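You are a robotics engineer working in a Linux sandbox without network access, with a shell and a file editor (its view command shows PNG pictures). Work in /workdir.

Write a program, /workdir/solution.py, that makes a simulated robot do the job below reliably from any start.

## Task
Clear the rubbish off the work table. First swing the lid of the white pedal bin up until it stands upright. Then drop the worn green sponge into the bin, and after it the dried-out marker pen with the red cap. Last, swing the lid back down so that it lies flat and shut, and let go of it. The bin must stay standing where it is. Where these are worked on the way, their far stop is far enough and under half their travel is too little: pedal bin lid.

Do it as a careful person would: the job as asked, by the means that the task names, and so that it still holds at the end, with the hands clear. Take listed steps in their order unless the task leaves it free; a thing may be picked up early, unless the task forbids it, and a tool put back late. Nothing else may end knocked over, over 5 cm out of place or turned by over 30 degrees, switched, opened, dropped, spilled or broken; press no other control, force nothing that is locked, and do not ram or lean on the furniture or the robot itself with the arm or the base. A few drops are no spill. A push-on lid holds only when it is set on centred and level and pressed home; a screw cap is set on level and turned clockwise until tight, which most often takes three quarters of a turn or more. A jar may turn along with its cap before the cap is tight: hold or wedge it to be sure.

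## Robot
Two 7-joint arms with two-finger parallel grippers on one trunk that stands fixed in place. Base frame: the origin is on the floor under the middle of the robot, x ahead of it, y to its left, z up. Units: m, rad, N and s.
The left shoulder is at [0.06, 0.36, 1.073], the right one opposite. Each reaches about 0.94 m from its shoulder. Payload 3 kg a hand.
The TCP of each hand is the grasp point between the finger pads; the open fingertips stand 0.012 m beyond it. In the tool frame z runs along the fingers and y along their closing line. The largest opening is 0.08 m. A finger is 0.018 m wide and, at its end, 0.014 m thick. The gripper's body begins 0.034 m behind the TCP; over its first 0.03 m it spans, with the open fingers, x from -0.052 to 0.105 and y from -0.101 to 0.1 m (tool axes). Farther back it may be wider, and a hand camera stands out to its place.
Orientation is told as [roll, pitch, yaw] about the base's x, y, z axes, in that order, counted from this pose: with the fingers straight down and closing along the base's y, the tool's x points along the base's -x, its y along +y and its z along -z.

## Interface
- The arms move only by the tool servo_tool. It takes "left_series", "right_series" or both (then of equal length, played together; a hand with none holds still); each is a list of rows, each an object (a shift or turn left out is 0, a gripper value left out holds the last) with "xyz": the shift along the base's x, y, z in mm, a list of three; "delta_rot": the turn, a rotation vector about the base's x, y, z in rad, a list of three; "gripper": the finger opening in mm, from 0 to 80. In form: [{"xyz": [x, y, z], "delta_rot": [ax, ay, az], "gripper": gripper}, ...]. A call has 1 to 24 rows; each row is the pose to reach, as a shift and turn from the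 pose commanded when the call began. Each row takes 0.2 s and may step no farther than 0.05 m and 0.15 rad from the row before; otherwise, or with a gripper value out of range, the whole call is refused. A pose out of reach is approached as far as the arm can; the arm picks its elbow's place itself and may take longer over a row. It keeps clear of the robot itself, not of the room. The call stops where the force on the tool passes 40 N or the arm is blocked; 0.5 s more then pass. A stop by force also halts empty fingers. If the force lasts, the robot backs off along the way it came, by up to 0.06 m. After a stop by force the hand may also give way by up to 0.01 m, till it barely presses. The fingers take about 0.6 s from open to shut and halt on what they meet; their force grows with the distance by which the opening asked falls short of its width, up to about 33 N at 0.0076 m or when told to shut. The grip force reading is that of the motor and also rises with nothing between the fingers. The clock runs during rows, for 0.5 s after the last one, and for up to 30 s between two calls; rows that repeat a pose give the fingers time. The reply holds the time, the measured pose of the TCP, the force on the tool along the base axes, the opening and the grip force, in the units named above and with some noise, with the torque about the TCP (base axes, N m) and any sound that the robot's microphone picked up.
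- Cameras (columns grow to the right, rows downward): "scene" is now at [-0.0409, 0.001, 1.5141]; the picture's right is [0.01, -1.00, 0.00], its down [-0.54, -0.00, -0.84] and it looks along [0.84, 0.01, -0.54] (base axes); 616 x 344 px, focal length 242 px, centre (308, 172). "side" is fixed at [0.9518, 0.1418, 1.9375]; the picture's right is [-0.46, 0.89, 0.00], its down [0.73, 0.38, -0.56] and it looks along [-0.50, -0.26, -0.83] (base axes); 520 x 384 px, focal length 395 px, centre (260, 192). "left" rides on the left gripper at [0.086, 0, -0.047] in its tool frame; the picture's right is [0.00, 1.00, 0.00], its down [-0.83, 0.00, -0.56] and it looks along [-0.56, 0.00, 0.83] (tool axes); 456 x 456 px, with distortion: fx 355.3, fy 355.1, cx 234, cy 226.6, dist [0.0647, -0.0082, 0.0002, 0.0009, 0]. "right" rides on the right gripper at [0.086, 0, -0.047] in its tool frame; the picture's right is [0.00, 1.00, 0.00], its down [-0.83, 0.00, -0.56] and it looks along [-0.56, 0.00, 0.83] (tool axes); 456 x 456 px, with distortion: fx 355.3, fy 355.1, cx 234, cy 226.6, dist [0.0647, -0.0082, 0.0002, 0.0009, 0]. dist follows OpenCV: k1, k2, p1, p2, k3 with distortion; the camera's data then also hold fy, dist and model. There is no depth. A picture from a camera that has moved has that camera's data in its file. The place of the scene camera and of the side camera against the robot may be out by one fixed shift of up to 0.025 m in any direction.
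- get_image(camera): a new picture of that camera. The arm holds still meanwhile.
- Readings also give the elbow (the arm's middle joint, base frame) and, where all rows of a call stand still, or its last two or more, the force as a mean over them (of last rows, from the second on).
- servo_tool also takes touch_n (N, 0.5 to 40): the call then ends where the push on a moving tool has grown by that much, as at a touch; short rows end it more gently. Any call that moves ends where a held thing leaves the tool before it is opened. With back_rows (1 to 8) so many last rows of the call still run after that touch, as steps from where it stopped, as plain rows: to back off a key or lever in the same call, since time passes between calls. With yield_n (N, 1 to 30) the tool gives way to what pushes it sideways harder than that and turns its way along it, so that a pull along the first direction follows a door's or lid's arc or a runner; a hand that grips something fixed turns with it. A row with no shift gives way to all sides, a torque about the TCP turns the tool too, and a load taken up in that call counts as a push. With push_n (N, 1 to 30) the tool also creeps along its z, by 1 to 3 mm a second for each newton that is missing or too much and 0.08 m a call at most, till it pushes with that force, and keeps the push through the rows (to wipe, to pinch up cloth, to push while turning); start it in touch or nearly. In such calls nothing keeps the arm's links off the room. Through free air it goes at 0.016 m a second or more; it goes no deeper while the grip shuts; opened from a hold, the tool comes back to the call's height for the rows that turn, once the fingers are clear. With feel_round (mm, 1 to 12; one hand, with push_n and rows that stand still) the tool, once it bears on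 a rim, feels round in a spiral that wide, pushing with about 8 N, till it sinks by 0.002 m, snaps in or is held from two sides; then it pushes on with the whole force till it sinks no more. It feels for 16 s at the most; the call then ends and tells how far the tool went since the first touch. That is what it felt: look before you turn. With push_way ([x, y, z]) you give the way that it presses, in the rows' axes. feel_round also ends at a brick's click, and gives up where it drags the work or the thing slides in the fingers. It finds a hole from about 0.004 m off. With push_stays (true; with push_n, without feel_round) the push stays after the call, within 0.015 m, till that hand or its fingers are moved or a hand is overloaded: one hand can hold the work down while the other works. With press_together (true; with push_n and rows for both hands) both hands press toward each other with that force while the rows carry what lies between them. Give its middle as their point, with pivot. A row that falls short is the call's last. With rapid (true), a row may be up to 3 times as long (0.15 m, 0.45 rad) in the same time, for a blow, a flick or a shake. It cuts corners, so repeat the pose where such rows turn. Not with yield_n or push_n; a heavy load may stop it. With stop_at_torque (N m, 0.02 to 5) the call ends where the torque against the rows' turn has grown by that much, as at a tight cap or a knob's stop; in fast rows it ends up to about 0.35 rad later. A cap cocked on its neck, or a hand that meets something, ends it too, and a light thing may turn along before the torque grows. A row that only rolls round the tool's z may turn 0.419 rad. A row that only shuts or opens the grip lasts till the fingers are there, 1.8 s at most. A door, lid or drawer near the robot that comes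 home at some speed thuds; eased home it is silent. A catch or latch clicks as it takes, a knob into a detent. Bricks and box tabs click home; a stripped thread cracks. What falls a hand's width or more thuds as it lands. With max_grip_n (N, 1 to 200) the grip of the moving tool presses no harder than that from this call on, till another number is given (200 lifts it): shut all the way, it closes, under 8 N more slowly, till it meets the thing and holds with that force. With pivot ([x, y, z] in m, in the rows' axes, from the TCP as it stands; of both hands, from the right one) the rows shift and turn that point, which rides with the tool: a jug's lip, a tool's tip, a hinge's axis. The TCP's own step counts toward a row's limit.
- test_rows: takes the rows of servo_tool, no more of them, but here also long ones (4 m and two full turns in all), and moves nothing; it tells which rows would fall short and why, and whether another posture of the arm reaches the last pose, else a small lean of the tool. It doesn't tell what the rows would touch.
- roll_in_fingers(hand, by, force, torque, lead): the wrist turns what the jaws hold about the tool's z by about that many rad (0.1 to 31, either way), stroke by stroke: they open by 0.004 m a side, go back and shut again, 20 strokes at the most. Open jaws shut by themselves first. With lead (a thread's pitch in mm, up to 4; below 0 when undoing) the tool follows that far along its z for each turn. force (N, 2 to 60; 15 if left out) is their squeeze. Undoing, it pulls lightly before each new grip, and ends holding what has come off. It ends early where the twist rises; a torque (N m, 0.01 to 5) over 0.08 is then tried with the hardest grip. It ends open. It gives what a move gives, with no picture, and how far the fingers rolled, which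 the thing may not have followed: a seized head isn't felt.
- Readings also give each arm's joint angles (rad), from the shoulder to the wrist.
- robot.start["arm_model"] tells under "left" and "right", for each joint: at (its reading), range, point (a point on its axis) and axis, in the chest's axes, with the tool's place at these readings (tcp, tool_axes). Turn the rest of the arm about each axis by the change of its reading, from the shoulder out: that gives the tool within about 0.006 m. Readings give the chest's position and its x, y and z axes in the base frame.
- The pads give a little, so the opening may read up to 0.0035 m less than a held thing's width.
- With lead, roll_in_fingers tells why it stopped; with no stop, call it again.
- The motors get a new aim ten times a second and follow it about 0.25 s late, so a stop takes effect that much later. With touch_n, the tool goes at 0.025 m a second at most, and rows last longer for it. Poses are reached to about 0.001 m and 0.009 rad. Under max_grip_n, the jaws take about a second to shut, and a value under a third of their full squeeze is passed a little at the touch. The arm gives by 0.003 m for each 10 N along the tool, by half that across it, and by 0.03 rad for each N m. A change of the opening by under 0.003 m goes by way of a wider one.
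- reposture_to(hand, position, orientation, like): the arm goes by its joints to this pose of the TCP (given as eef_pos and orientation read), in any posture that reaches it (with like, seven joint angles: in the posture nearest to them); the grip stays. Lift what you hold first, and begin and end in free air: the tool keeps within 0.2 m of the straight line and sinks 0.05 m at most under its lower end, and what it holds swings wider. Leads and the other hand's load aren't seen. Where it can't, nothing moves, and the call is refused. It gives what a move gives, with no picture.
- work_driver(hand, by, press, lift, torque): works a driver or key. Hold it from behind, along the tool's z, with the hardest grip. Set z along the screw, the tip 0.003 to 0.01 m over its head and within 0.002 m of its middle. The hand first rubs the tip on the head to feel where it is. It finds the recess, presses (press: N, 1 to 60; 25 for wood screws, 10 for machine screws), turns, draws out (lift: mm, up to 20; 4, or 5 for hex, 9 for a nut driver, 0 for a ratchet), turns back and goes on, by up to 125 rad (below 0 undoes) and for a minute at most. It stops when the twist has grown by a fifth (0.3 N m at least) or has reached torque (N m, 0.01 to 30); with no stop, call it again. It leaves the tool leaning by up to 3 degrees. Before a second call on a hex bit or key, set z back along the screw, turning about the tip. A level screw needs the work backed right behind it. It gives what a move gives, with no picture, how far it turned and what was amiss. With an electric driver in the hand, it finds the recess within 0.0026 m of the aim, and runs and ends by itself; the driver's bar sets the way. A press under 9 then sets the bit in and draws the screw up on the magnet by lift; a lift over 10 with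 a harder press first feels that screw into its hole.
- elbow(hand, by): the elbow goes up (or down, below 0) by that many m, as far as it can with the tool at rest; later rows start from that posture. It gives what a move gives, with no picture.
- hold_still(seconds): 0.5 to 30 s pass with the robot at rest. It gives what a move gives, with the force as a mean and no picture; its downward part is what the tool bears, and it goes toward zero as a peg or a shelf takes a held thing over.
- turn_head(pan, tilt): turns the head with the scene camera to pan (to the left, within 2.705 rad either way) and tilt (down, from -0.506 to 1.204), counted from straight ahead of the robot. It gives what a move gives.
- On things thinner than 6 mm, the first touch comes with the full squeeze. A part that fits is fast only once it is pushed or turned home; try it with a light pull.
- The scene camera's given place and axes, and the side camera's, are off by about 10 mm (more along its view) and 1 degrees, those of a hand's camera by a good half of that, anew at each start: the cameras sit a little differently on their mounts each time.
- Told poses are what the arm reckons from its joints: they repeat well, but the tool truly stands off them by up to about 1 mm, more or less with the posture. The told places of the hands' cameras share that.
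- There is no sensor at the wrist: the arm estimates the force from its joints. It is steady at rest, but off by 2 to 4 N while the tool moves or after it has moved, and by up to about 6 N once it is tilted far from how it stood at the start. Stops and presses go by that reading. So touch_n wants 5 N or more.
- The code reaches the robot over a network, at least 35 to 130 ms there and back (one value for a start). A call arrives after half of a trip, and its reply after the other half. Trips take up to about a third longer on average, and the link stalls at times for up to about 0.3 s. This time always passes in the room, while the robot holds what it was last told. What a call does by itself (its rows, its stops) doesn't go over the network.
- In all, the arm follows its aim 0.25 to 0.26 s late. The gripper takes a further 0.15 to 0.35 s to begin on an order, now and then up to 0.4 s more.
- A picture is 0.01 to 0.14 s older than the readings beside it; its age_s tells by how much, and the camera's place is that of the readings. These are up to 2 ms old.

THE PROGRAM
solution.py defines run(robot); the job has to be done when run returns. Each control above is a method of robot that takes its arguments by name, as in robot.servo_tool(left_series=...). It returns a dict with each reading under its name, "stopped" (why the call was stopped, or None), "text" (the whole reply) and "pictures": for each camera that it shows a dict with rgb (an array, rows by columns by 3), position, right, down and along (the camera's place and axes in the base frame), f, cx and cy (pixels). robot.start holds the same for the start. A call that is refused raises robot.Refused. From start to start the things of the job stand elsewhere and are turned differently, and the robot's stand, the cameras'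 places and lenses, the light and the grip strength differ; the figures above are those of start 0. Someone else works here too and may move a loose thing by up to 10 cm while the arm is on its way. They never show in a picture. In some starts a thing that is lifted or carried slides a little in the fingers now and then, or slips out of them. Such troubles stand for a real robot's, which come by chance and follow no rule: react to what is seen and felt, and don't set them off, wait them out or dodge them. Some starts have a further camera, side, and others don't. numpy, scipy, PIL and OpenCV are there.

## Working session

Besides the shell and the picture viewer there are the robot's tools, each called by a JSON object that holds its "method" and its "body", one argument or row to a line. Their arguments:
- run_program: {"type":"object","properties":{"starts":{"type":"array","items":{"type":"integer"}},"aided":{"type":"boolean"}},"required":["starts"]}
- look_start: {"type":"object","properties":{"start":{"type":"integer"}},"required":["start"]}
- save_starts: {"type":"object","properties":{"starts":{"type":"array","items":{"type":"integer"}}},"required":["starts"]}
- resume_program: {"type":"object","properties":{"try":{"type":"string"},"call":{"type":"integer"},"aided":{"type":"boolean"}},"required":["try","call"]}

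Start 0 reads:
t: 0.0
left_eef_pos: [0.3305, 0.0625, 1.4666]
left_orientation: [0.0, -0.002, 0.002]
left_contact_force: [0.0, 0.0, 0.0]
left_wrist_torque: [0.0, 0.0, 0.0]
left_opening: 0.0799
left_grasp_force: 0.1
left_joint angles: [0.716, -0.15, 0.096, 1.154, 0.016, 2.136, 0.82]
left_elbow: [0.08, 0.332, 1.3981]
right_eef_pos: [0.3465, -0.219, 1.4672]
right_orientation: [0.002, 0.0, 0.002]
right_contact_force: [0.0, 0.0, 0.0]
right_wrist_torque: [0.0, 0.0, 0.0]
right_opening: 0.0799
right_grasp_force: 0.0
right_joint angles: [0.26, -0.403, 0.113, 1.395, 0.054, 2.145, 0.393]
right_elbow: [0.011, -0.3631, 1.396]
chest position: [-0.0001, -0.0, 1.0729]
chest axes: [[1.0, 0.0, 0.0], [0.0, 1.0, 0.0], [0.0, 0.0, 1.0]]
head pan, tilt: [0.009, 0.567]
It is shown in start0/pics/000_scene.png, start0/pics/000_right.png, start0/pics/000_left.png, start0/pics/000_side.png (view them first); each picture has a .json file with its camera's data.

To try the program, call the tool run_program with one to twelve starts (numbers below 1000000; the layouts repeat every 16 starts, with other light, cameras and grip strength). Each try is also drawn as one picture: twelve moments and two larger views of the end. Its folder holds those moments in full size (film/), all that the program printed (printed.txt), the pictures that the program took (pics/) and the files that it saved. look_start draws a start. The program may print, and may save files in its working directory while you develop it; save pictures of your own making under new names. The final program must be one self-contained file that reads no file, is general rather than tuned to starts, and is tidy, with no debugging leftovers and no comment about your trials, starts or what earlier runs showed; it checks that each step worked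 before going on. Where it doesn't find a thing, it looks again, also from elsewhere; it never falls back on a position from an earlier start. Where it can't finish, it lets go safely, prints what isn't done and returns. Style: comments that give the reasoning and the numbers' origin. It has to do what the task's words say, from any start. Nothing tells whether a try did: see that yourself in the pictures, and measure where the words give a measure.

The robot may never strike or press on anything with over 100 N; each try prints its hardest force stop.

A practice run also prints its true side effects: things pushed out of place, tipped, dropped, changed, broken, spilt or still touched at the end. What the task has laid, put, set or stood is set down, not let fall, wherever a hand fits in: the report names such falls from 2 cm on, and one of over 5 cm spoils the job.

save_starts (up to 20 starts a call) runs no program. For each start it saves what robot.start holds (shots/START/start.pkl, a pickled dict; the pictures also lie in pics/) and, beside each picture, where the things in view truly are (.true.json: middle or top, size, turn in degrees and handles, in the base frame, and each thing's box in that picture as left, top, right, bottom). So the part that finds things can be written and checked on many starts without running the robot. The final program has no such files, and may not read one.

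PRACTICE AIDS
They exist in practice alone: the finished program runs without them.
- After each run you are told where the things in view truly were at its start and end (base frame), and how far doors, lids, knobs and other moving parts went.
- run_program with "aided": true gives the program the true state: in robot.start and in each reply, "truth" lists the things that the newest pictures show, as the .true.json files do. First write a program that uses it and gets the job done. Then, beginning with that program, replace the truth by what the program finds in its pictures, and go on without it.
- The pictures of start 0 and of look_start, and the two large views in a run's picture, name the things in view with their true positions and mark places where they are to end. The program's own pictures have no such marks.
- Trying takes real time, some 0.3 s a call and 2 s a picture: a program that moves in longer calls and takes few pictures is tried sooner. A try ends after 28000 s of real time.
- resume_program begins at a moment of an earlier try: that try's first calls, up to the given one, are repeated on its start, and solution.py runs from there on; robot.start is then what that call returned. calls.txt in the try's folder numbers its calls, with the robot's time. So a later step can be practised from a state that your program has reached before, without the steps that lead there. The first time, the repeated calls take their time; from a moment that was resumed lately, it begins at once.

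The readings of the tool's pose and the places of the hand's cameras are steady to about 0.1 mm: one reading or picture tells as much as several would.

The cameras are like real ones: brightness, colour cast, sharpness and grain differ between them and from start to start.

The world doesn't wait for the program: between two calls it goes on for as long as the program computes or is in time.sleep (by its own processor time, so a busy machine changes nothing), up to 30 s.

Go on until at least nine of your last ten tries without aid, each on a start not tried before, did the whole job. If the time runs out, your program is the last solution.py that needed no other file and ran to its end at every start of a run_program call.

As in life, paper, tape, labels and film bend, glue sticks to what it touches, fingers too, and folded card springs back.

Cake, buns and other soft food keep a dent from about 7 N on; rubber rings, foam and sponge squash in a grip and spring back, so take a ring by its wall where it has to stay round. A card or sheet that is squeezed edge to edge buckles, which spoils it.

```bash
cd /workdir; ls -laR . | head -50; cat start0/pics/*.json; nproc; python3 -V; pip list 2>/dev/null
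```

```text
.:
total 16
drwxr-xr-x  4 agent agent 4096 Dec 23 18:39 .
drwxr-xr-x 22 root  root  4096 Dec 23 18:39 ..
drwxr-xr-x  2 agent agent 4096 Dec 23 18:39 pics
drwxr-xr-x  3 agent agent 4096 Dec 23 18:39 start0

./pics:
total 8
drwxr-xr-x 2 agent agent 4096 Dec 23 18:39 .
drwxr-xr-x 4 agent agent 4096 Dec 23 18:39 ..

./start0:
total 12
drwxr-xr-x 3 agent agent 4096 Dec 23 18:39 .
drwxr-xr-x 4 agent agent 4096 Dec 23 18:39 ..
drwxr-xr-x 2 agent agent 4096 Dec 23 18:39 pics

./start0/pics:
total 1192
drwxr-xr-x 2 agent agent   4096 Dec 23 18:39 .
drwxr-xr-x 3 agent agent   4096 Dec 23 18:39 ..
-rw-r--r-- 1 agent agent    274 Jan  1  1970 000_left.json
-rw-r--r-- 1 agent agent 271258 Jan  1  1970 000_left.png
-rw-r--r-- 1 agent agent    273 Jan  1  1970 000_right.json
-rw-r--r-- 1 agent agent 305534 Jan  1  1970 000_right.png
-rw-r--r-- 1 agent agent    193 Jan  1  1970 000_scene.json
-rw-r--r-- 1 agent agent 301165 Jan  1  1970 000_scene.png
-rw-r--r-- 1 agent agent    197 Jan  1  1970 000_side.json
-rw-r--r-- 1 agent agent 309242 Jan  1  1970 000_side.png
{"position": [0.2447, 0.0621, 1.5134], "right": [-0.0002, 1.0, 0.0018], "down": [0.8272, -0.0009, 0.5619], "along": [0.5619, 0.0016, -0.8272], "f": 355.3, "cx": 234.0, "cy": 226.6, "fy": 355.1, "dist": [0.0647, -0.0082, 0.0002, 0.0009, 0], "model": "radial", "age_s": 0.051}{"position": [0.2604, -0.2196, 1.5139], "right": [0.0002, 1.0, 0.0026], "down": [0.8274, -0.0016, 0.5616], "along": [0.5616, 0.002, -0.8274], "f": 355.3, "cx": 234.0, "cy": 226.6, "fy": 355.1, "dist": [0.0647, -0.0082, 0.0002, 0.0009, 0], "model": "radial", "age_s": 0.023}{"position": [-0.0409, 0.001, 1.5141], "right": [0.0089, -1.0, 0.0], "down": [-0.538, -0.0048, -0.8429], "along": [0.8429, 0.0075, -0.538], "f": 241.5, "cx": 308.0, "cy": 172.0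, "age_s": 0.035}{"position": [0.9518, 0.1418, 1.9375], "right": [-0.4633, 0.8862, 0.0], "down": [0.735, 0.3843, -0.5587], "along": [-0.4951, -0.2588, -0.8294], "f": 394.9, "cx": 260.0, "cy": 192.0, "age_s": 0.103}2
Python 3.13.15
```

View /workdir/start0/pics/000_scene.png

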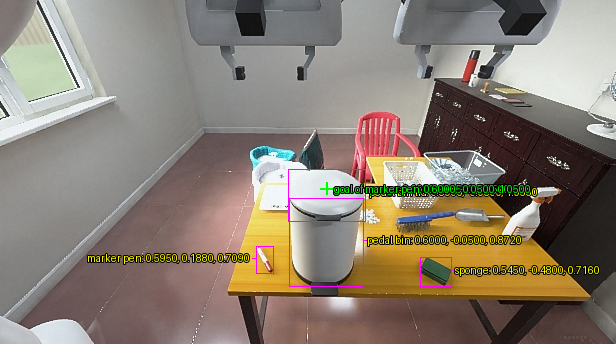

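View /workdir/start0/pics/000_right.png

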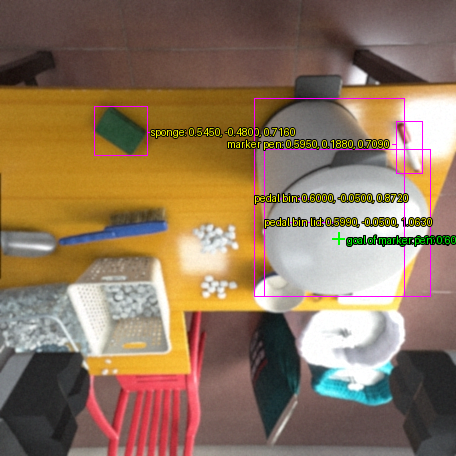

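View /workdir/start0/pics/000_left.png

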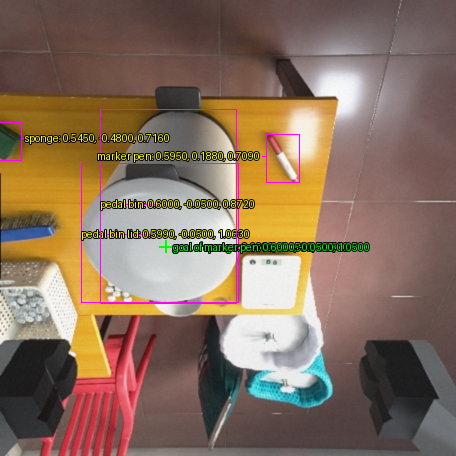

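View /workdir/start0/pics/000_side.png

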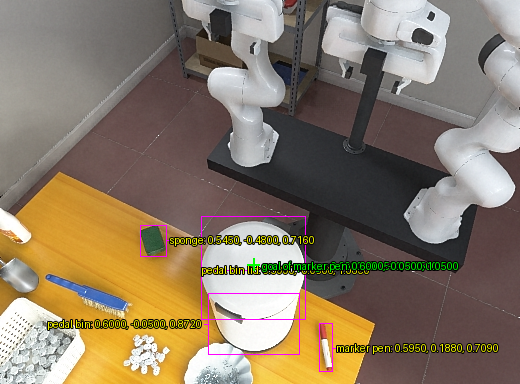

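{"method": "save_starts", "body": {
  "starts": [0,1,2,3,4,5,6,7,8,9,10,11,12,13,14,15]
}}

```text
shots/0: start.pkl, pics/000_scene.true.json, pics/000_right.true.json, pics/000_left.true.json, pics/000_side.true.json
shots/1: start.pkl, pics/000_scene.true.json, pics/000_right.true.json, pics/000_left.true.json, pics/000_side.true.json
shots/2: start.pkl, pics/000_scene.true.json, pics/000_right.true.json, pics/000_left.true.json, pics/000_side.true.json
shots/3: start.pkl, pics/000_scene.true.json, pics/000_right.true.json, pics/000_left.true.json, pics/000_side.true.json
shots/4: start.pkl, pics/000_scene.true.json, pics/000_right.true.json, pics/000_left.true.json, pics/000_side.true.json
shots/5: start.pkl, pics/000_scene.true.json, pics/000_right.true.json, pics/000_left.true.json, pics/000_side.true.json
shots/6: start.pkl, pics/000_scene.true.json, pics/000_right.true.json, pics/000_left.true.json, pics/000_side.true.json
shots/7: start.pkl, pics/000_scene.true.json, pics/000_right.true.json, pics/000_left.true.json, pics/000_side.true.json
shots/8: start.pkl, pics/000_scene.true.json, pics/000_right.true.json, pics/000_left.true.json, pics/000_side.true.json
shots/9: start.pkl, pics/000_scene.true.json, pics/000_right.true.json, pics/000_left.true.json, pics/000_side.true.json
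shots/10: start.pkl, pics/000_scene.true.json, pics/000_right.true.json, pics/000_left.true.json, pics/000_side.true.json
shots/11: start.pkl, pics/000_scene.true.json, pics/000_right.true.json, pics/000_left.true.json, pics/000_side.true.json
shots/12: start.pkl, pics/000_scene.true.json, pics/000_right.true.json, pics/000_left.true.json, pics/000_side.true.json
shots/13: start.pkl, pics/000_scene.true.json, pics/000_right.true.json, pics/000_left.true.json, pics/000_side.true.json
shots/14: start.pkl, pics/000_scene.true.json, pics/000_right.true.json, pics/000_left.true.json, pics/000_side.true.json
shots/15: start.pkl, pics/000_scene.true.json, pics/000_right.true.json, pics/000_left.true.json, pics/000_side.true.json
```

```bash
cd /workdir; ls shots/*/pics | head -40; cat shots/0/pics/000_scene.true.json; echo; cat shots/0/pics/000_right.true.json; python3 -c "
import pickle,pprint
d=pickle.load(open('shots/0/start.pkl','rb'))
for k,v in d.items():
    if k=='pictures':
        for c,p in v.items(): print(c,{a:(b if a!='rgb' else b.shape) for a,b in p.items()})
    else: print(k,':'); pprint.pprint(v)
import cv2,scipy,numpy; print(cv2.__version__,scipy.__version__,numpy.__version__)
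"
```

```text
shots/0/pics:
000_left.json
000_left.png
000_left.true.json
000_right.json
000_right.png
000_right.true.json
000_scene.json
000_scene.png
000_scene.true.json
000_side.json
000_side.png
000_side.true.json

shots/1/pics:
000_left.json
000_left.png
000_left.true.json
000_right.json
000_right.png
000_right.true.json
000_scene.json
000_scene.png
000_scene.true.json
000_side.json
000_side.png
000_side.true.json

shots/10/pics:
000_left.json
000_left.png
000_left.true.json
000_right.json
000_right.png
000_right.true.json
000_scene.json
000_scene.png
000_scene.true.json
000_side.json
000_side.png
{"time_s": 0.0, "things": [{"name": "pedal bin lid", "centre": [0.599, -0.05, 1.063], "handles": [[0.463, -0.05, 1.051]], "moves": "turns", "axis": [0.0, 1.0, 0.0], "pivot": [0.725, -0.05, 1.049], "now": -0.0, "shut_open": [0.0, 94.0], "box": [288, 169, 365, 221]}, {"name": "sponge", "centre": [0.545, -0.48, 0.716], "corners": [[0.493, -0.496, 0.703], [0.54, -0.534, 0.717], [0.597, -0.464, 0.729], [0.55, -0.426, 0.703]], "top_z": 0.732, "box": [420, 257, 451, 286]}, {"name": "pedal bin", "centre": [0.6, -0.05, 0.872], "size": [0.25, 0.25, 0.345], "yaw": -90.0, "tilt": 0, "foot_top_z": [0.7, 1.045], "box": [289, 198, 363, 286]}, {"name": "marker pen", "centre": [0.595, 0.188, 0.709], "size": [0.135, 0.02, 0.018], "yaw": -147.0, "tilt": 0, "foot_top_z": [0.7, 0.718], "box": [256, 246, 273, 273]}]}
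{"time_s": 0.0, "things": [{"name": "pedal bin lid", "centre": [0.599, -0.05, 1.063], "handles": [[0.463, -0.05, 1.051]], "moves": "turns", "axis": [0.0, 1.0, 0.0], "pivot": [0.725, -0.05, 1.049], "now": -0.0, "shut_open": [0.0, 94.0], "box": [264, 149, 430, 296]}, {"name": "sponge", "centre": [0.545, -0.48, 0.716], "corners": [[0.493, -0.496, 0.703], [0.54, -0.534, 0.717], [0.597, -0.464, 0.729], [0.55, -0.426, 0.703]], "top_z": 0.732, "box": [94, 106, 147, 155]}, {"name": "pedal bin", "centre": [0.6, -0.05, 0.872], "size": [0.25, 0.25, 0.345], "yaw": -90.0, "tilt": 0, "foot_top_z": [0.7, 1.045], "box": [254, 98, 404, 296]}, {"name": "marker pen", "centre": [0.595, 0.188, 0.709], "size": [0.135, 0.02, 0.018], "yaw": -147.0, "tilt": 0, "foot_top_z": [0.7, 0.718], "box": [396, 121, 422, 173]}]}stopped :
None
text :
('t: 0.0\n'
 'left_eef_pos: [0.3305, 0.0625, 1.4666]\n'
 'left_orientation: [0.0, -0.002, 0.002]\n'
 'left_contact_force: [0.0, 0.0, 0.0]\n'
 'left_wrist_torque: [0.0, 0.0, 0.0]\n'
 'left_opening: 0.0799\n'
 'left_grasp_force: 0.1\n'
 'left_joint angles: [0.716, -0.15, 0.096, 1.154, 0.016, 2.136, 0.82]\n'
 'left_elbow: [0.08, 0.332, 1.3981]\n'
 'right_eef_pos: [0.3465, -0.219, 1.4672]\n'
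 'right_orientation: [0.002, 0.0, 0.002]\n'
 'right_contact_force: [0.0, 0.0, 0.0]\n'
 'right_wrist_torque: [0.0, 0.0, 0.0]\n'
 'right_opening: 0.0799\n'
 'right_grasp_force: 0.0\n'
 'right_joint angles: [0.26, -0.403, 0.113, 1.395, 0.054, 2.145, 0.393]\n'
 'right_elbow: [0.011, -0.3631, 1.396]\n'
 'chest position: [-0.0001, -0.0, 1.0729]\n'
 'chest axes: [[1.0, 0.0, 0.0], [0.0, 1.0, 0.0], [0.0, 0.0, 1.0]]\n'
 'head pan, tilt: [0.009, 0.567]')
t :
0.0
left_eef_pos :
[0.3305, 0.0625, 1.4666]
left_orientation :
[0.0, -0.002, 0.002]
left_contact_force :
[0.0, 0.0, 0.0]
left_wrist_torque :
[0.0, 0.0, 0.0]
left_opening :
0.0799
left_grasp_force :
0.1
left_joint angles :
[0.716, -0.15, 0.096, 1.154, 0.016, 2.136, 0.82]
left_elbow :
[0.08, 0.332, 1.3981]
right_eef_pos :
[0.3465, -0.219, 1.4672]
right_orientation :
[0.002, 0.0, 0.002]
right_contact_force :
[0.0, 0.0, 0.0]
right_wrist_torque :
[0.0, 0.0, 0.0]
right_opening :
0.0799
right_grasp_force :
0.0
right_joint angles :
[0.26, -0.403, 0.113, 1.395, 0.054, 2.145, 0.393]
right_elbow :
[0.011, -0.3631, 1.396]
chest position :
[-0.0001, -0.0, 1.0729]
chest axes :
[[1.0, 0.0, 0.0], [0.0, 1.0, 0.0], [0.0, 0.0, 1.0]]
head pan, tilt :
[0.009, 0.567]
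scene {'position': array([-4.0900e-02,  1.0000e-03,  1.5141e+00]), 'right': array([ 0.0089, -1.    ,  0.    ]), 'down': array([-0.538 , -0.0048, -0.8429]), 'along': array([ 0.8429,  0.0075, -0.538 ]), 'f': 241.5, 'cx': 308.0, 'cy': 172.0, 'age_s': 0.035, 'rgb': (344, 616, 3)}
right {'position': array([ 0.2604, -0.2196,  1.5139]), 'right': array([2.0e-04, 1.0e+00, 2.6e-03]), 'down': array([ 0.8274, -0.0016,  0.5616]), 'along': array([ 0.5616,  0.002 , -0.8274]), 'f': 355.3, 'cx': 234.0, 'cy': 226.6, 'fy': 355.1, 'dist': array([ 0.0647, -0.0082,  0.0002,  0.0009,  0.    ]), 'model': 'radial', 'age_s': 0.023, 'rgb': (456, 456, 3)}
left {'position': array([0.2447, 0.0621, 1.5134]), 'right': array([-2.0e-04,  1.0e+00,  1.8e-03]), 'down': array([ 0.8272, -0.0009,  0.5619]), 'along': array([ 0.5619,  0.0016, -0.8272]), 'f': 355.3, 'cx': 234.0, 'cy': 226.6, 'fy': 355.1, 'dist': array([ 0.0647, -0.0082,  0.0002,  0.0009,  0.    ]), 'model': 'radial', 'age_s': 0.051, 'rgb': (456, 456, 3)}
side {'position': array([0.9518, 0.1418, 1.9375]), 'right': array([-0.4633,  0.8862,  0.    ]), 'down': array([ 0.735 ,  0.3843, -0.5587]), 'along': array([-0.4951, -0.2588, -0.8294]), 'f': 394.9, 'cx': 260.0, 'cy': 192.0, 'age_s': 0.103, 'rgb': (384, 520, 3)}
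arm_model :
{'left': {'at': [0.71646,
                 -0.15062,
                 0.09512,
                 1.15401,
                 0.01606,
                 2.13681,
                 0.82118],
          'axis': [[0.0, 0.0, -1.0],
                   [0.6567, 0.7542, 0.0],
                   [0.1132, -0.0986, -0.9887],
                   [0.7245, 0.6891, 0.0143],
                   [-0.5759, 0.6166, -0.5368],
                   [0.7305, 0.6829, 0.0007],
                   [-0.001, 0.0001, 1.0]],
          'point': [[0.06, 0.36, 0.0],
                    [0.06, 0.36, 0.0],
                    [0.0242, 0.3912, 0.3124],
                    [0.0803, 0.3319, 0.3247],
                    [0.2702, 0.1266, 0.6005],
                    [0.2702, 0.1266, 0.6005],
                    [0.3304, 0.0623, 0.4935]],
          'range': [[-2.86234, 2.86234],
                    [-1.72788, 1.72788],
                    [-2.86234, 2.86234],
                    [0.10472, 3.03687],
                    [-2.86234, 2.86234],
                    [-0.57596, 3.12414],
                    [-3.64774, 2.07694]],
          'slides': [False, False, False, False, False, False, False],
          'tcp': [0.3305, 0.0623, 0.3935],
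          'tool_axes': [[-1.0, -0.002, -0.001],
                        [-0.002, 1.0, -0.0001],
                        [0.001, -0.0001, -1.0]]},
 'right': {'at': [0.26005,
                  -0.40282,
                  0.11362,
                  1.39504,
                  0.05358,
                  2.14553,
                  0.39218],
           'axis': [[0.0, 0.0, 1.0],
                    [-0.2571, 0.9664, 0.0],
                    [-0.3789, -0.1008, 0.9199],
                    [-0.3563, 0.9333, -0.0445],
                    [0.7747, 0.3217, 0.5444],
                    [-0.3838, 0.9234, 0.0005],
                    [0.0007, 0.0009, -1.0]],
           'point': [[0.06, -0.36, 0.0],
                     [0.06, -0.36, 0.0],
                     [-0.0597, -0.3919, 0.2907],
                     [0.0107, -0.3634, 0.3228],
                     [0.2651, -0.2531, 0.601],
                     [0.2651, -0.2531, 0.601],
                     [0.3465, -0.2192, 0.4941]],
           'range': [[-2.86234, 2.86234],
                     [-1.72788, 1.72788],
                     [-2.86234, 2.86234],
                     [0.10472, 3.03687],
                     [-2.86234, 2.86234],
                     [-0.57596, 3.12414],
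                     [-3.64774, 2.07694]],
           'slides': [False, False, False, False, False, False, False],
           'tcp': [0.3465, -0.2191, 0.3941],
           'tool_axes': [[-1.0, -0.0017, -0.0007],
                         [-0.0017, 1.0, 0.0009],
                         [0.0007, 0.0009, -1.0]]}}
4.12.0 1.16.1 2.3.5
```

```bash
cd /workdir; python3 -c "
import pickle,json,glob,numpy as np
from PIL import Image
for s in range(16):
    d=pickle.load(open(f'shots/{s}/start.pkl','rb'))
    T={}
    for f in glob.glob(f'shots/{s}/pics/*.true.json'):
        for t in json.load(open(f))['things']: T[t['name']]=t
    print(s,list(d['pictures']),d['left_eef_pos'],d['right_eef_pos'],d['head pan, tilt'],d['chest position'],d['pictures']['scene']['f'],d['pictures']['left']['f'])
    for n,t in T.items():
        print('    ',{k:v for k,v in t.items() if k not in('box','moves','tilt')})
for cam in ['scene','left','right']:
  for h in range(2):
    ims=[Image.fromarray(pickle.load(open(f'shots/{s}/start.pkl','rb'))['pictures'][cam]['rgb']) for s in range(8*h,8*h+8)]
    w,hh=ims[0].size
    nc=2 if cam=='scene' else 4
    M=Image.new('RGB',(w*nc,hh*(8//nc)))
    for i,im in enumerate(ims): M.paste(im,(w*(i%nc),hh*(i//nc)))
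    M.save(f'/tmp/m_{cam}{h}.png')
"
```

```text
0 ['scene', 'right', 'left', 'side'] [0.3305, 0.0625, 1.4666] [0.3465, -0.219, 1.4672] [0.009, 0.567] [-0.0001, -0.0, 1.0729] 241.5 355.3
     {'name': 'pedal bin lid', 'centre': [0.599, -0.05, 1.063], 'handles': [[0.463, -0.05, 1.051]], 'axis': [0.0, 1.0, 0.0], 'pivot': [0.725, -0.05, 1.049], 'now': -0.0, 'shut_open': [0.0, 94.0]}
     {'name': 'sponge', 'centre': [0.545, -0.48, 0.716], 'corners': [[0.493, -0.496, 0.703], [0.54, -0.534, 0.717], [0.597, -0.464, 0.729], [0.55, -0.426, 0.703]], 'top_z': 0.732}
     {'name': 'pedal bin', 'centre': [0.6, -0.05, 0.872], 'size': [0.25, 0.25, 0.345], 'yaw': -90.0, 'foot_top_z': [0.7, 1.045]}
     {'name': 'marker pen', 'centre': [0.595, 0.188, 0.709], 'size': [0.135, 0.02, 0.018], 'yaw': -147.0, 'foot_top_z': [0.7, 0.718]}
1 ['scene', 'right', 'left', 'side'] [0.3062, 0.1388, 1.4776] [0.4434, -0.1962, 1.4214] [-0.328, 0.738] [0.0001, -0.0001, 1.0729] 217.0 355.3
     {'name': 'pedal bin lid', 'centre': [0.599, 0.0, 1.063], 'handles': [[0.463, 0.0, 1.051]], 'axis': [0.0, 1.0, 0.0], 'pivot': [0.725, 0.0, 1.049], 'now': -0.0, 'shut_open': [0.0, 94.0]}
     {'name': 'sponge', 'centre': [0.559, -0.299, 0.716], 'corners': [[0.511, -0.275, 0.703], [0.555, -0.353, 0.703], [0.607, -0.323, 0.703], [0.563, -0.245, 0.729]], 'top_z': 0.732}
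     {'name': 'pedal bin', 'centre': [0.6, 0.0, 0.872], 'size': [0.25, 0.25, 0.345], 'yaw': -90.0, 'foot_top_z': [0.7, 1.045]}
     {'name': 'marker pen', 'centre': [0.584, 0.28, 0.709], 'size': [0.135, 0.02, 0.018], 'yaw': 146.0, 'foot_top_z': [0.7, 0.718]}
2 ['scene', 'right', 'left', 'side'] [0.2885, 0.1718, 1.4931] [0.3258, -0.0808, 1.4213] [-0.07, 0.723] [0.0, 0.0001, 1.073] 222.1 355.3
     {'name': 'pedal bin lid', 'centre': [0.599, 0.05, 1.063], 'handles': [[0.463, 0.05, 1.051]], 'axis': [0.0, 1.0, 0.0], 'pivot': [0.725, 0.05, 1.049], 'now': -0.0, 'shut_open': [0.0, 94.0]}
     {'name': 'sponge', 'centre': [0.678, -0.162, 0.716], 'corners': [[0.63, -0.185, 0.703], [0.718, -0.197, 0.703], [0.727, -0.138, 0.703], [0.638, -0.126, 0.717]], 'top_z': 0.732}
     {'name': 'pedal bin', 'centre': [0.6, 0.05, 0.872], 'size': [0.25, 0.25, 0.345], 'yaw': -90.0, 'foot_top_z': [0.7, 1.045]}
     {'name': 'marker pen', 'centre': [0.615, 0.352, 0.709], 'size': [0.135, 0.02, 0.018], 'yaw': -15.0, 'foot_top_z': [0.7, 0.718]}
3 ['scene', 'right', 'left', 'side'] [0.3879, 0.1353, 1.421] [0.4349, -0.2148, 1.4215] [-0.346, 0.724] [0.0001, 0.0, 1.073] 278.0 355.3
     {'name': 'pedal bin lid', 'centre': [0.599, -0.05, 1.063], 'handles': [[0.463, -0.05, 1.051]], 'axis': [0.0, 1.0, 0.0], 'pivot': [0.725, -0.05, 1.049], 'now': -0.0, 'shut_open': [0.0, 94.0]}
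     {'name': 'sponge', 'centre': [0.586, -0.383, 0.716], 'corners': [[0.532, -0.379, 0.717], [0.562, -0.431, 0.703], [0.64, -0.386, 0.703], [0.61, -0.335, 0.703]], 'top_z': 0.732}
     {'name': 'pedal bin', 'centre': [0.6, -0.05, 0.872], 'size': [0.25, 0.25, 0.345], 'yaw': -90.0, 'foot_top_z': [0.7, 1.045]}
     {'name': 'marker pen', 'centre': [0.526, 0.246, 0.709], 'size': [0.135, 0.02, 0.018], 'yaw': -171.0, 'foot_top_z': [0.7, 0.718]}
4 ['scene', 'right', 'left', 'side'] [0.3916, 0.1229, 1.4211] [0.3481, -0.2186, 1.4733] [-0.042, 0.611] [0.0001, -0.0001, 1.0732] 224.5 355.3
     {'name': 'pedal bin lid', 'centre': [0.568, -0.086, 1.063], 'handles': [[0.432, -0.092, 1.051]], 'axis': [-0.04, 1.0, 0.0], 'pivot': [0.694, -0.081, 1.049], 'now': -0.0, 'shut_open': [0.0, 94.0]}
     {'name': 'sponge', 'centre': [0.689, -0.362, 0.716], 'corners': [[0.641, -0.386, 0.717], [0.693, -0.416, 0.703], [0.737, -0.337, 0.703], [0.685, -0.308, 0.703]], 'top_z': 0.732}
     {'name': 'pedal bin', 'centre': [0.569, -0.086, 0.872], 'size': [0.25, 0.25, 0.345], 'yaw': -88.0, 'foot_top_z': [0.7, 1.045]}
     {'name': 'marker pen', 'centre': [0.509, 0.155, 0.709], 'size': [0.135, 0.02, 0.018], 'yaw': -72.0, 'foot_top_z': [0.7, 0.718]}
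5 ['scene', 'right', 'left', 'side'] [0.3247, 0.0866, 1.4642] [0.4113, -0.2581, 1.4207] [-0.337, 0.756] [-0.0, 0.0001, 1.073] 224.9 355.3
     {'name': 'pedal bin lid', 'centre': [0.599, -0.05, 1.063], 'handles': [[0.463, -0.05, 1.051]], 'axis': [0.0, 1.0, 0.0], 'pivot': [0.725, -0.05, 1.049], 'now': -0.0, 'shut_open': [0.0, 94.0]}
     {'name': 'sponge', 'centre': [0.59, -0.393, 0.716], 'corners': [[0.536, -0.39, 0.717], [0.608, -0.444, 0.729], [0.644, -0.396, 0.717], [0.573, -0.342, 0.703]], 'top_z': 0.732}
     {'name': 'pedal bin', 'centre': [0.6, -0.05, 0.872], 'size': [0.25, 0.25, 0.345], 'yaw': -90.0, 'foot_top_z': [0.7, 1.045]}
     {'name': 'marker pen', 'centre': [0.642, 0.143, 0.709], 'size': [0.135, 0.02, 0.018], 'yaw': 138.0, 'foot_top_z': [0.7, 0.718]}
6 ['scene', 'right', 'left', 'side'] [0.308, 0.1334, 1.4697] [0.2992, -0.153, 1.4639] [0.133, 0.511] [0.0003, 0.0, 1.073] 218.7 355.3
     {'name': 'pedal bin lid', 'centre': [0.649, -0.05, 1.063], 'handles': [[0.513, -0.05, 1.051]], 'axis': [0.0, 1.0, 0.0], 'pivot': [0.775, -0.05, 1.049], 'now': -0.0, 'shut_open': [0.0, 94.0]}
     {'name': 'sponge', 'centre': [0.692, -0.263, 0.716], 'corners': [[0.645, -0.237, 0.703], [0.686, -0.317, 0.703], [0.739, -0.289, 0.703], [0.698, -0.21, 0.717]], 'top_z': 0.732}
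     {'name': 'pedal bin', 'centre': [0.65, -0.05, 0.872], 'size': [0.25, 0.25, 0.345], 'yaw': -90.0, 'foot_top_z': [0.7, 1.045]}
     {'name': 'marker pen', 'centre': [0.757, 0.217, 0.709], 'size': [0.135, 0.02, 0.018], 'yaw': -164.0, 'foot_top_z': [0.7, 0.718]}
7 ['scene', 'right', 'left', 'side'] [0.3273, 0.0729, 1.4675] [0.4041, -0.2687, 1.4212] [-0.424, 0.639] [-0.0001, -0.0, 1.073] 230.3 355.3
     {'name': 'pedal bin lid', 'centre': [0.599, -0.1, 1.063], 'handles': [[0.463, -0.1, 1.051]], 'axis': [0.0, 1.0, 0.0], 'pivot': [0.725, -0.1, 1.049], 'now': -0.0, 'shut_open': [0.0, 94.0]}
     {'name': 'sponge', 'centre': [0.528, -0.365, 0.716], 'corners': [[0.476, -0.376, 0.717], [0.519, -0.418, 0.703], [0.581, -0.353, 0.703], [0.537, -0.312, 0.703]], 'top_z': 0.732}
     {'name': 'pedal bin', 'centre': [0.6, -0.1, 0.872], 'size': [0.25, 0.25, 0.345], 'yaw': -90.0, 'foot_top_z': [0.7, 1.045]}
     {'name': 'marker pen', 'centre': [0.558, 0.131, 0.709], 'size': [0.135, 0.02, 0.018], 'yaw': 104.0, 'foot_top_z': [0.7, 0.718]}
8 ['scene', 'right', 'left', 'side'] [0.327, 0.0766, 1.4212] [0.42, -0.3161, 1.4475] [-0.391, 0.728] [-0.0, 0.0001, 1.073] 231.3 355.3
     {'name': 'pedal bin lid', 'centre': [0.577, -0.107, 1.063], 'handles': [[0.563, 0.028, 1.051]], 'axis': [0.99, 0.1, 0.0], 'pivot': [0.59, -0.232, 1.049], 'now': -0.0, 'shut_open': [0.0, 94.0]}
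     {'name': 'sponge', 'centre': [0.662, -0.557, 0.716], 'corners': [[0.609, -0.55, 0.703], [0.635, -0.604, 0.703], [0.715, -0.564, 0.729], [0.689, -0.51, 0.703]], 'top_z': 0.732}
     {'name': 'pedal bin', 'centre': [0.577, -0.108, 0.872], 'size': [0.25, 0.25, 0.345], 'yaw': -174.0, 'foot_top_z': [0.7, 1.045]}
     {'name': 'marker pen', 'centre': [0.658, 0.106, 0.709], 'size': [0.135, 0.02, 0.018], 'yaw': 28.0, 'foot_top_z': [0.7, 0.718]}
9 ['scene', 'right', 'left', 'side'] [0.3965, 0.1061, 1.4208] [0.4422, -0.2001, 1.4215] [-0.075, 0.634] [-0.0001, -0.0, 1.073] 279.8 355.3
     {'name': 'pedal bin lid', 'centre': [0.599, 0.0, 1.063], 'handles': [[0.463, 0.0, 1.051]], 'axis': [0.0, 1.0, 0.0], 'pivot': [0.725, 0.0, 1.049], 'now': -0.0, 'shut_open': [0.0, 94.0]}
     {'name': 'sponge', 'centre': [0.621, -0.466, 0.716], 'corners': [[0.568, -0.477, 0.703], [0.651, -0.51, 0.703], [0.674, -0.455, 0.717], [0.591, -0.422, 0.729]], 'top_z': 0.732}
     {'name': 'pedal bin', 'centre': [0.6, 0.0, 0.872], 'size': [0.25, 0.25, 0.345], 'yaw': -90.0, 'foot_top_z': [0.7, 1.045]}
     {'name': 'marker pen', 'centre': [0.696, 0.293, 0.709], 'size': [0.135, 0.02, 0.018], 'yaw': 94.0, 'foot_top_z': [0.7, 0.718]}
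10 ['scene', 'right', 'left', 'side'] [0.3798, 0.1568, 1.4209] [0.4335, -0.2174, 1.4208] [-0.033, 0.607] [-0.0, 0.0001, 1.073] 284.6 355.3
     {'name': 'pedal bin lid', 'centre': [0.649, 0.0, 1.063], 'handles': [[0.513, 0.0, 1.051]], 'axis': [0.0, 1.0, 0.0], 'pivot': [0.775, 0.0, 1.049], 'now': -0.0, 'shut_open': [0.0, 94.0]}
     {'name': 'sponge', 'centre': [0.656, -0.199, 0.716], 'corners': [[0.605, -0.181, 0.729], [0.62, -0.239, 0.703], [0.707, -0.217, 0.703], [0.692, -0.159, 0.717]], 'top_z': 0.732}
     {'name': 'pedal bin', 'centre': [0.65, 0.0, 0.872], 'size': [0.25, 0.25, 0.345], 'yaw': -90.0, 'foot_top_z': [0.7, 1.045]}
     {'name': 'marker pen', 'centre': [0.685, 0.219, 0.709], 'size': [0.135, 0.02, 0.018], 'yaw': -54.0, 'foot_top_z': [0.7, 0.718]}
11 ['scene', 'right', 'left', 'side'] [0.3789, 0.1583, 1.421] [0.3778, -0.1613, 1.4214] [0.08, 0.606] [-0.0001, -0.0001, 1.073] 280.9 355.3
     {'name': 'pedal bin lid', 'centre': [0.599, 0.0, 1.063], 'handles': [[0.463, 0.0, 1.051]], 'axis': [0.0, 1.0, 0.0], 'pivot': [0.725, 0.0, 1.049], 'now': -0.0, 'shut_open': [0.0, 94.0]}
     {'name': 'sponge', 'centre': [0.637, -0.248, 0.716], 'corners': [[0.583, -0.247, 0.703], [0.656, -0.298, 0.717], [0.691, -0.249, 0.703], [0.618, -0.198, 0.703]], 'top_z': 0.732}
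     {'name': 'pedal bin', 'centre': [0.6, 0.0, 0.872], 'size': [0.25, 0.25, 0.345], 'yaw': -90.0, 'foot_top_z': [0.7, 1.045]}
     {'name': 'marker pen', 'centre': [0.524, 0.214, 0.709], 'size': [0.135, 0.02, 0.018], 'yaw': -179.0, 'foot_top_z': [0.7, 0.718]}
12 ['scene', 'right', 'left', 'side'] [0.4395, 0.2059, 1.4209] [0.3204, -0.1009, 1.4684] [0.302, 0.684] [-0.0, 0.0001, 1.0728] 242.3 355.3
     {'name': 'pedal bin lid', 'centre': [0.649, 0.0, 1.063], 'handles': [[0.513, 0.0, 1.051]], 'axis': [0.0, 1.0, 0.0], 'pivot': [0.775, 0.0, 1.049], 'now': -0.0, 'shut_open': [0.0, 94.0]}
     {'name': 'sponge', 'centre': [0.605, -0.266, 0.716], 'corners': [[0.551, -0.267, 0.703], [0.586, -0.316, 0.717], [0.659, -0.264, 0.729], [0.625, -0.215, 0.703]], 'top_z': 0.732}
     {'name': 'pedal bin', 'centre': [0.65, 0.0, 0.872], 'size': [0.25, 0.25, 0.345], 'yaw': -90.0, 'foot_top_z': [0.7, 1.045]}
     {'name': 'marker pen', 'centre': [0.675, 0.256, 0.709], 'size': [0.135, 0.02, 0.018], 'yaw': -50.0, 'foot_top_z': [0.7, 0.718]}
13 ['scene', 'right', 'left', 'side'] [0.3348, 0.0271, 1.4476] [0.3896, -0.2898, 1.4207] [-0.34, 0.74] [0.0001, -0.0, 1.0731] 237.0 355.3
     {'name': 'pedal bin lid', 'centre': [0.549, -0.1, 1.063], 'handles': [[0.413, -0.1, 1.051]], 'axis': [0.0, 1.0, 0.0], 'pivot': [0.675, -0.1, 1.049], 'now': -0.0, 'shut_open': [0.0, 94.0]}
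     {'name': 'sponge', 'centre': [0.458, -0.505, 0.716], 'corners': [[0.411, -0.479, 0.703], [0.452, -0.559, 0.717], [0.505, -0.531, 0.703], [0.464, -0.451, 0.703]], 'top_z': 0.732}
     {'name': 'pedal bin', 'centre': [0.55, -0.1, 0.872], 'size': [0.25, 0.25, 0.345], 'yaw': -90.0, 'foot_top_z': [0.7, 1.045]}
     {'name': 'marker pen', 'centre': [0.558, 0.151, 0.709], 'size': [0.135, 0.02, 0.018], 'yaw': 173.0, 'foot_top_z': [0.7, 0.718]}
14 ['scene', 'right', 'left', 'side'] [0.3198, 0.1019, 1.4606] [0.2802, -0.1841, 1.4971] [-0.079, 0.667] [0.0001, -0.0001, 1.073] 212.5 355.3
     {'name': 'pedal bin lid', 'centre': [0.549, -0.05, 1.063], 'handles': [[0.413, -0.05, 1.051]], 'axis': [0.0, 1.0, 0.0], 'pivot': [0.675, -0.05, 1.049], 'now': -0.0, 'shut_open': [0.0, 94.0]}
     {'name': 'sponge', 'centre': [0.464, -0.422, 0.716], 'corners': [[0.423, -0.457, 0.703], [0.481, -0.473, 0.717], [0.505, -0.387, 0.729], [0.447, -0.371, 0.703]], 'top_z': 0.732}
     {'name': 'pedal bin', 'centre': [0.55, -0.05, 0.872], 'size': [0.25, 0.25, 0.345], 'yaw': -90.0, 'foot_top_z': [0.7, 1.045]}
     {'name': 'marker pen', 'centre': [0.471, 0.232, 0.709], 'size': [0.135, 0.02, 0.018], 'yaw': 54.0, 'foot_top_z': [0.7, 0.718]}
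15 ['scene', 'right', 'left', 'side'] [0.3283, 0.0722, 1.4707] [0.3731, -0.3101, 1.4213] [-0.112, 0.726] [0.0, 0.0001, 1.0728] 261.0 355.3
     {'name': 'pedal bin lid', 'centre': [0.571, -0.114, 1.063], 'handles': [[0.559, -0.249, 1.051]], 'axis': [-1.0, 0.09, 0.0], 'pivot': [0.582, 0.012, 1.049], 'now': -0.0, 'shut_open': [0.0, 94.0]}
     {'name': 'sponge', 'centre': [0.581, -0.465, 0.716], 'corners': [[0.528, -0.458, 0.703], [0.554, -0.511, 0.717], [0.635, -0.472, 0.729], [0.608, -0.418, 0.703]], 'top_z': 0.732}
     {'name': 'pedal bin', 'centre': [0.571, -0.113, 0.872], 'size': [0.25, 0.25, 0.345], 'yaw': -5.0, 'foot_top_z': [0.7, 1.045]}
     {'name': 'marker pen', 'centre': [0.584, 0.22, 0.709], 'size': [0.135, 0.02, 0.018], 'yaw': -21.0, 'foot_top_z': [0.7, 0.718]}
```

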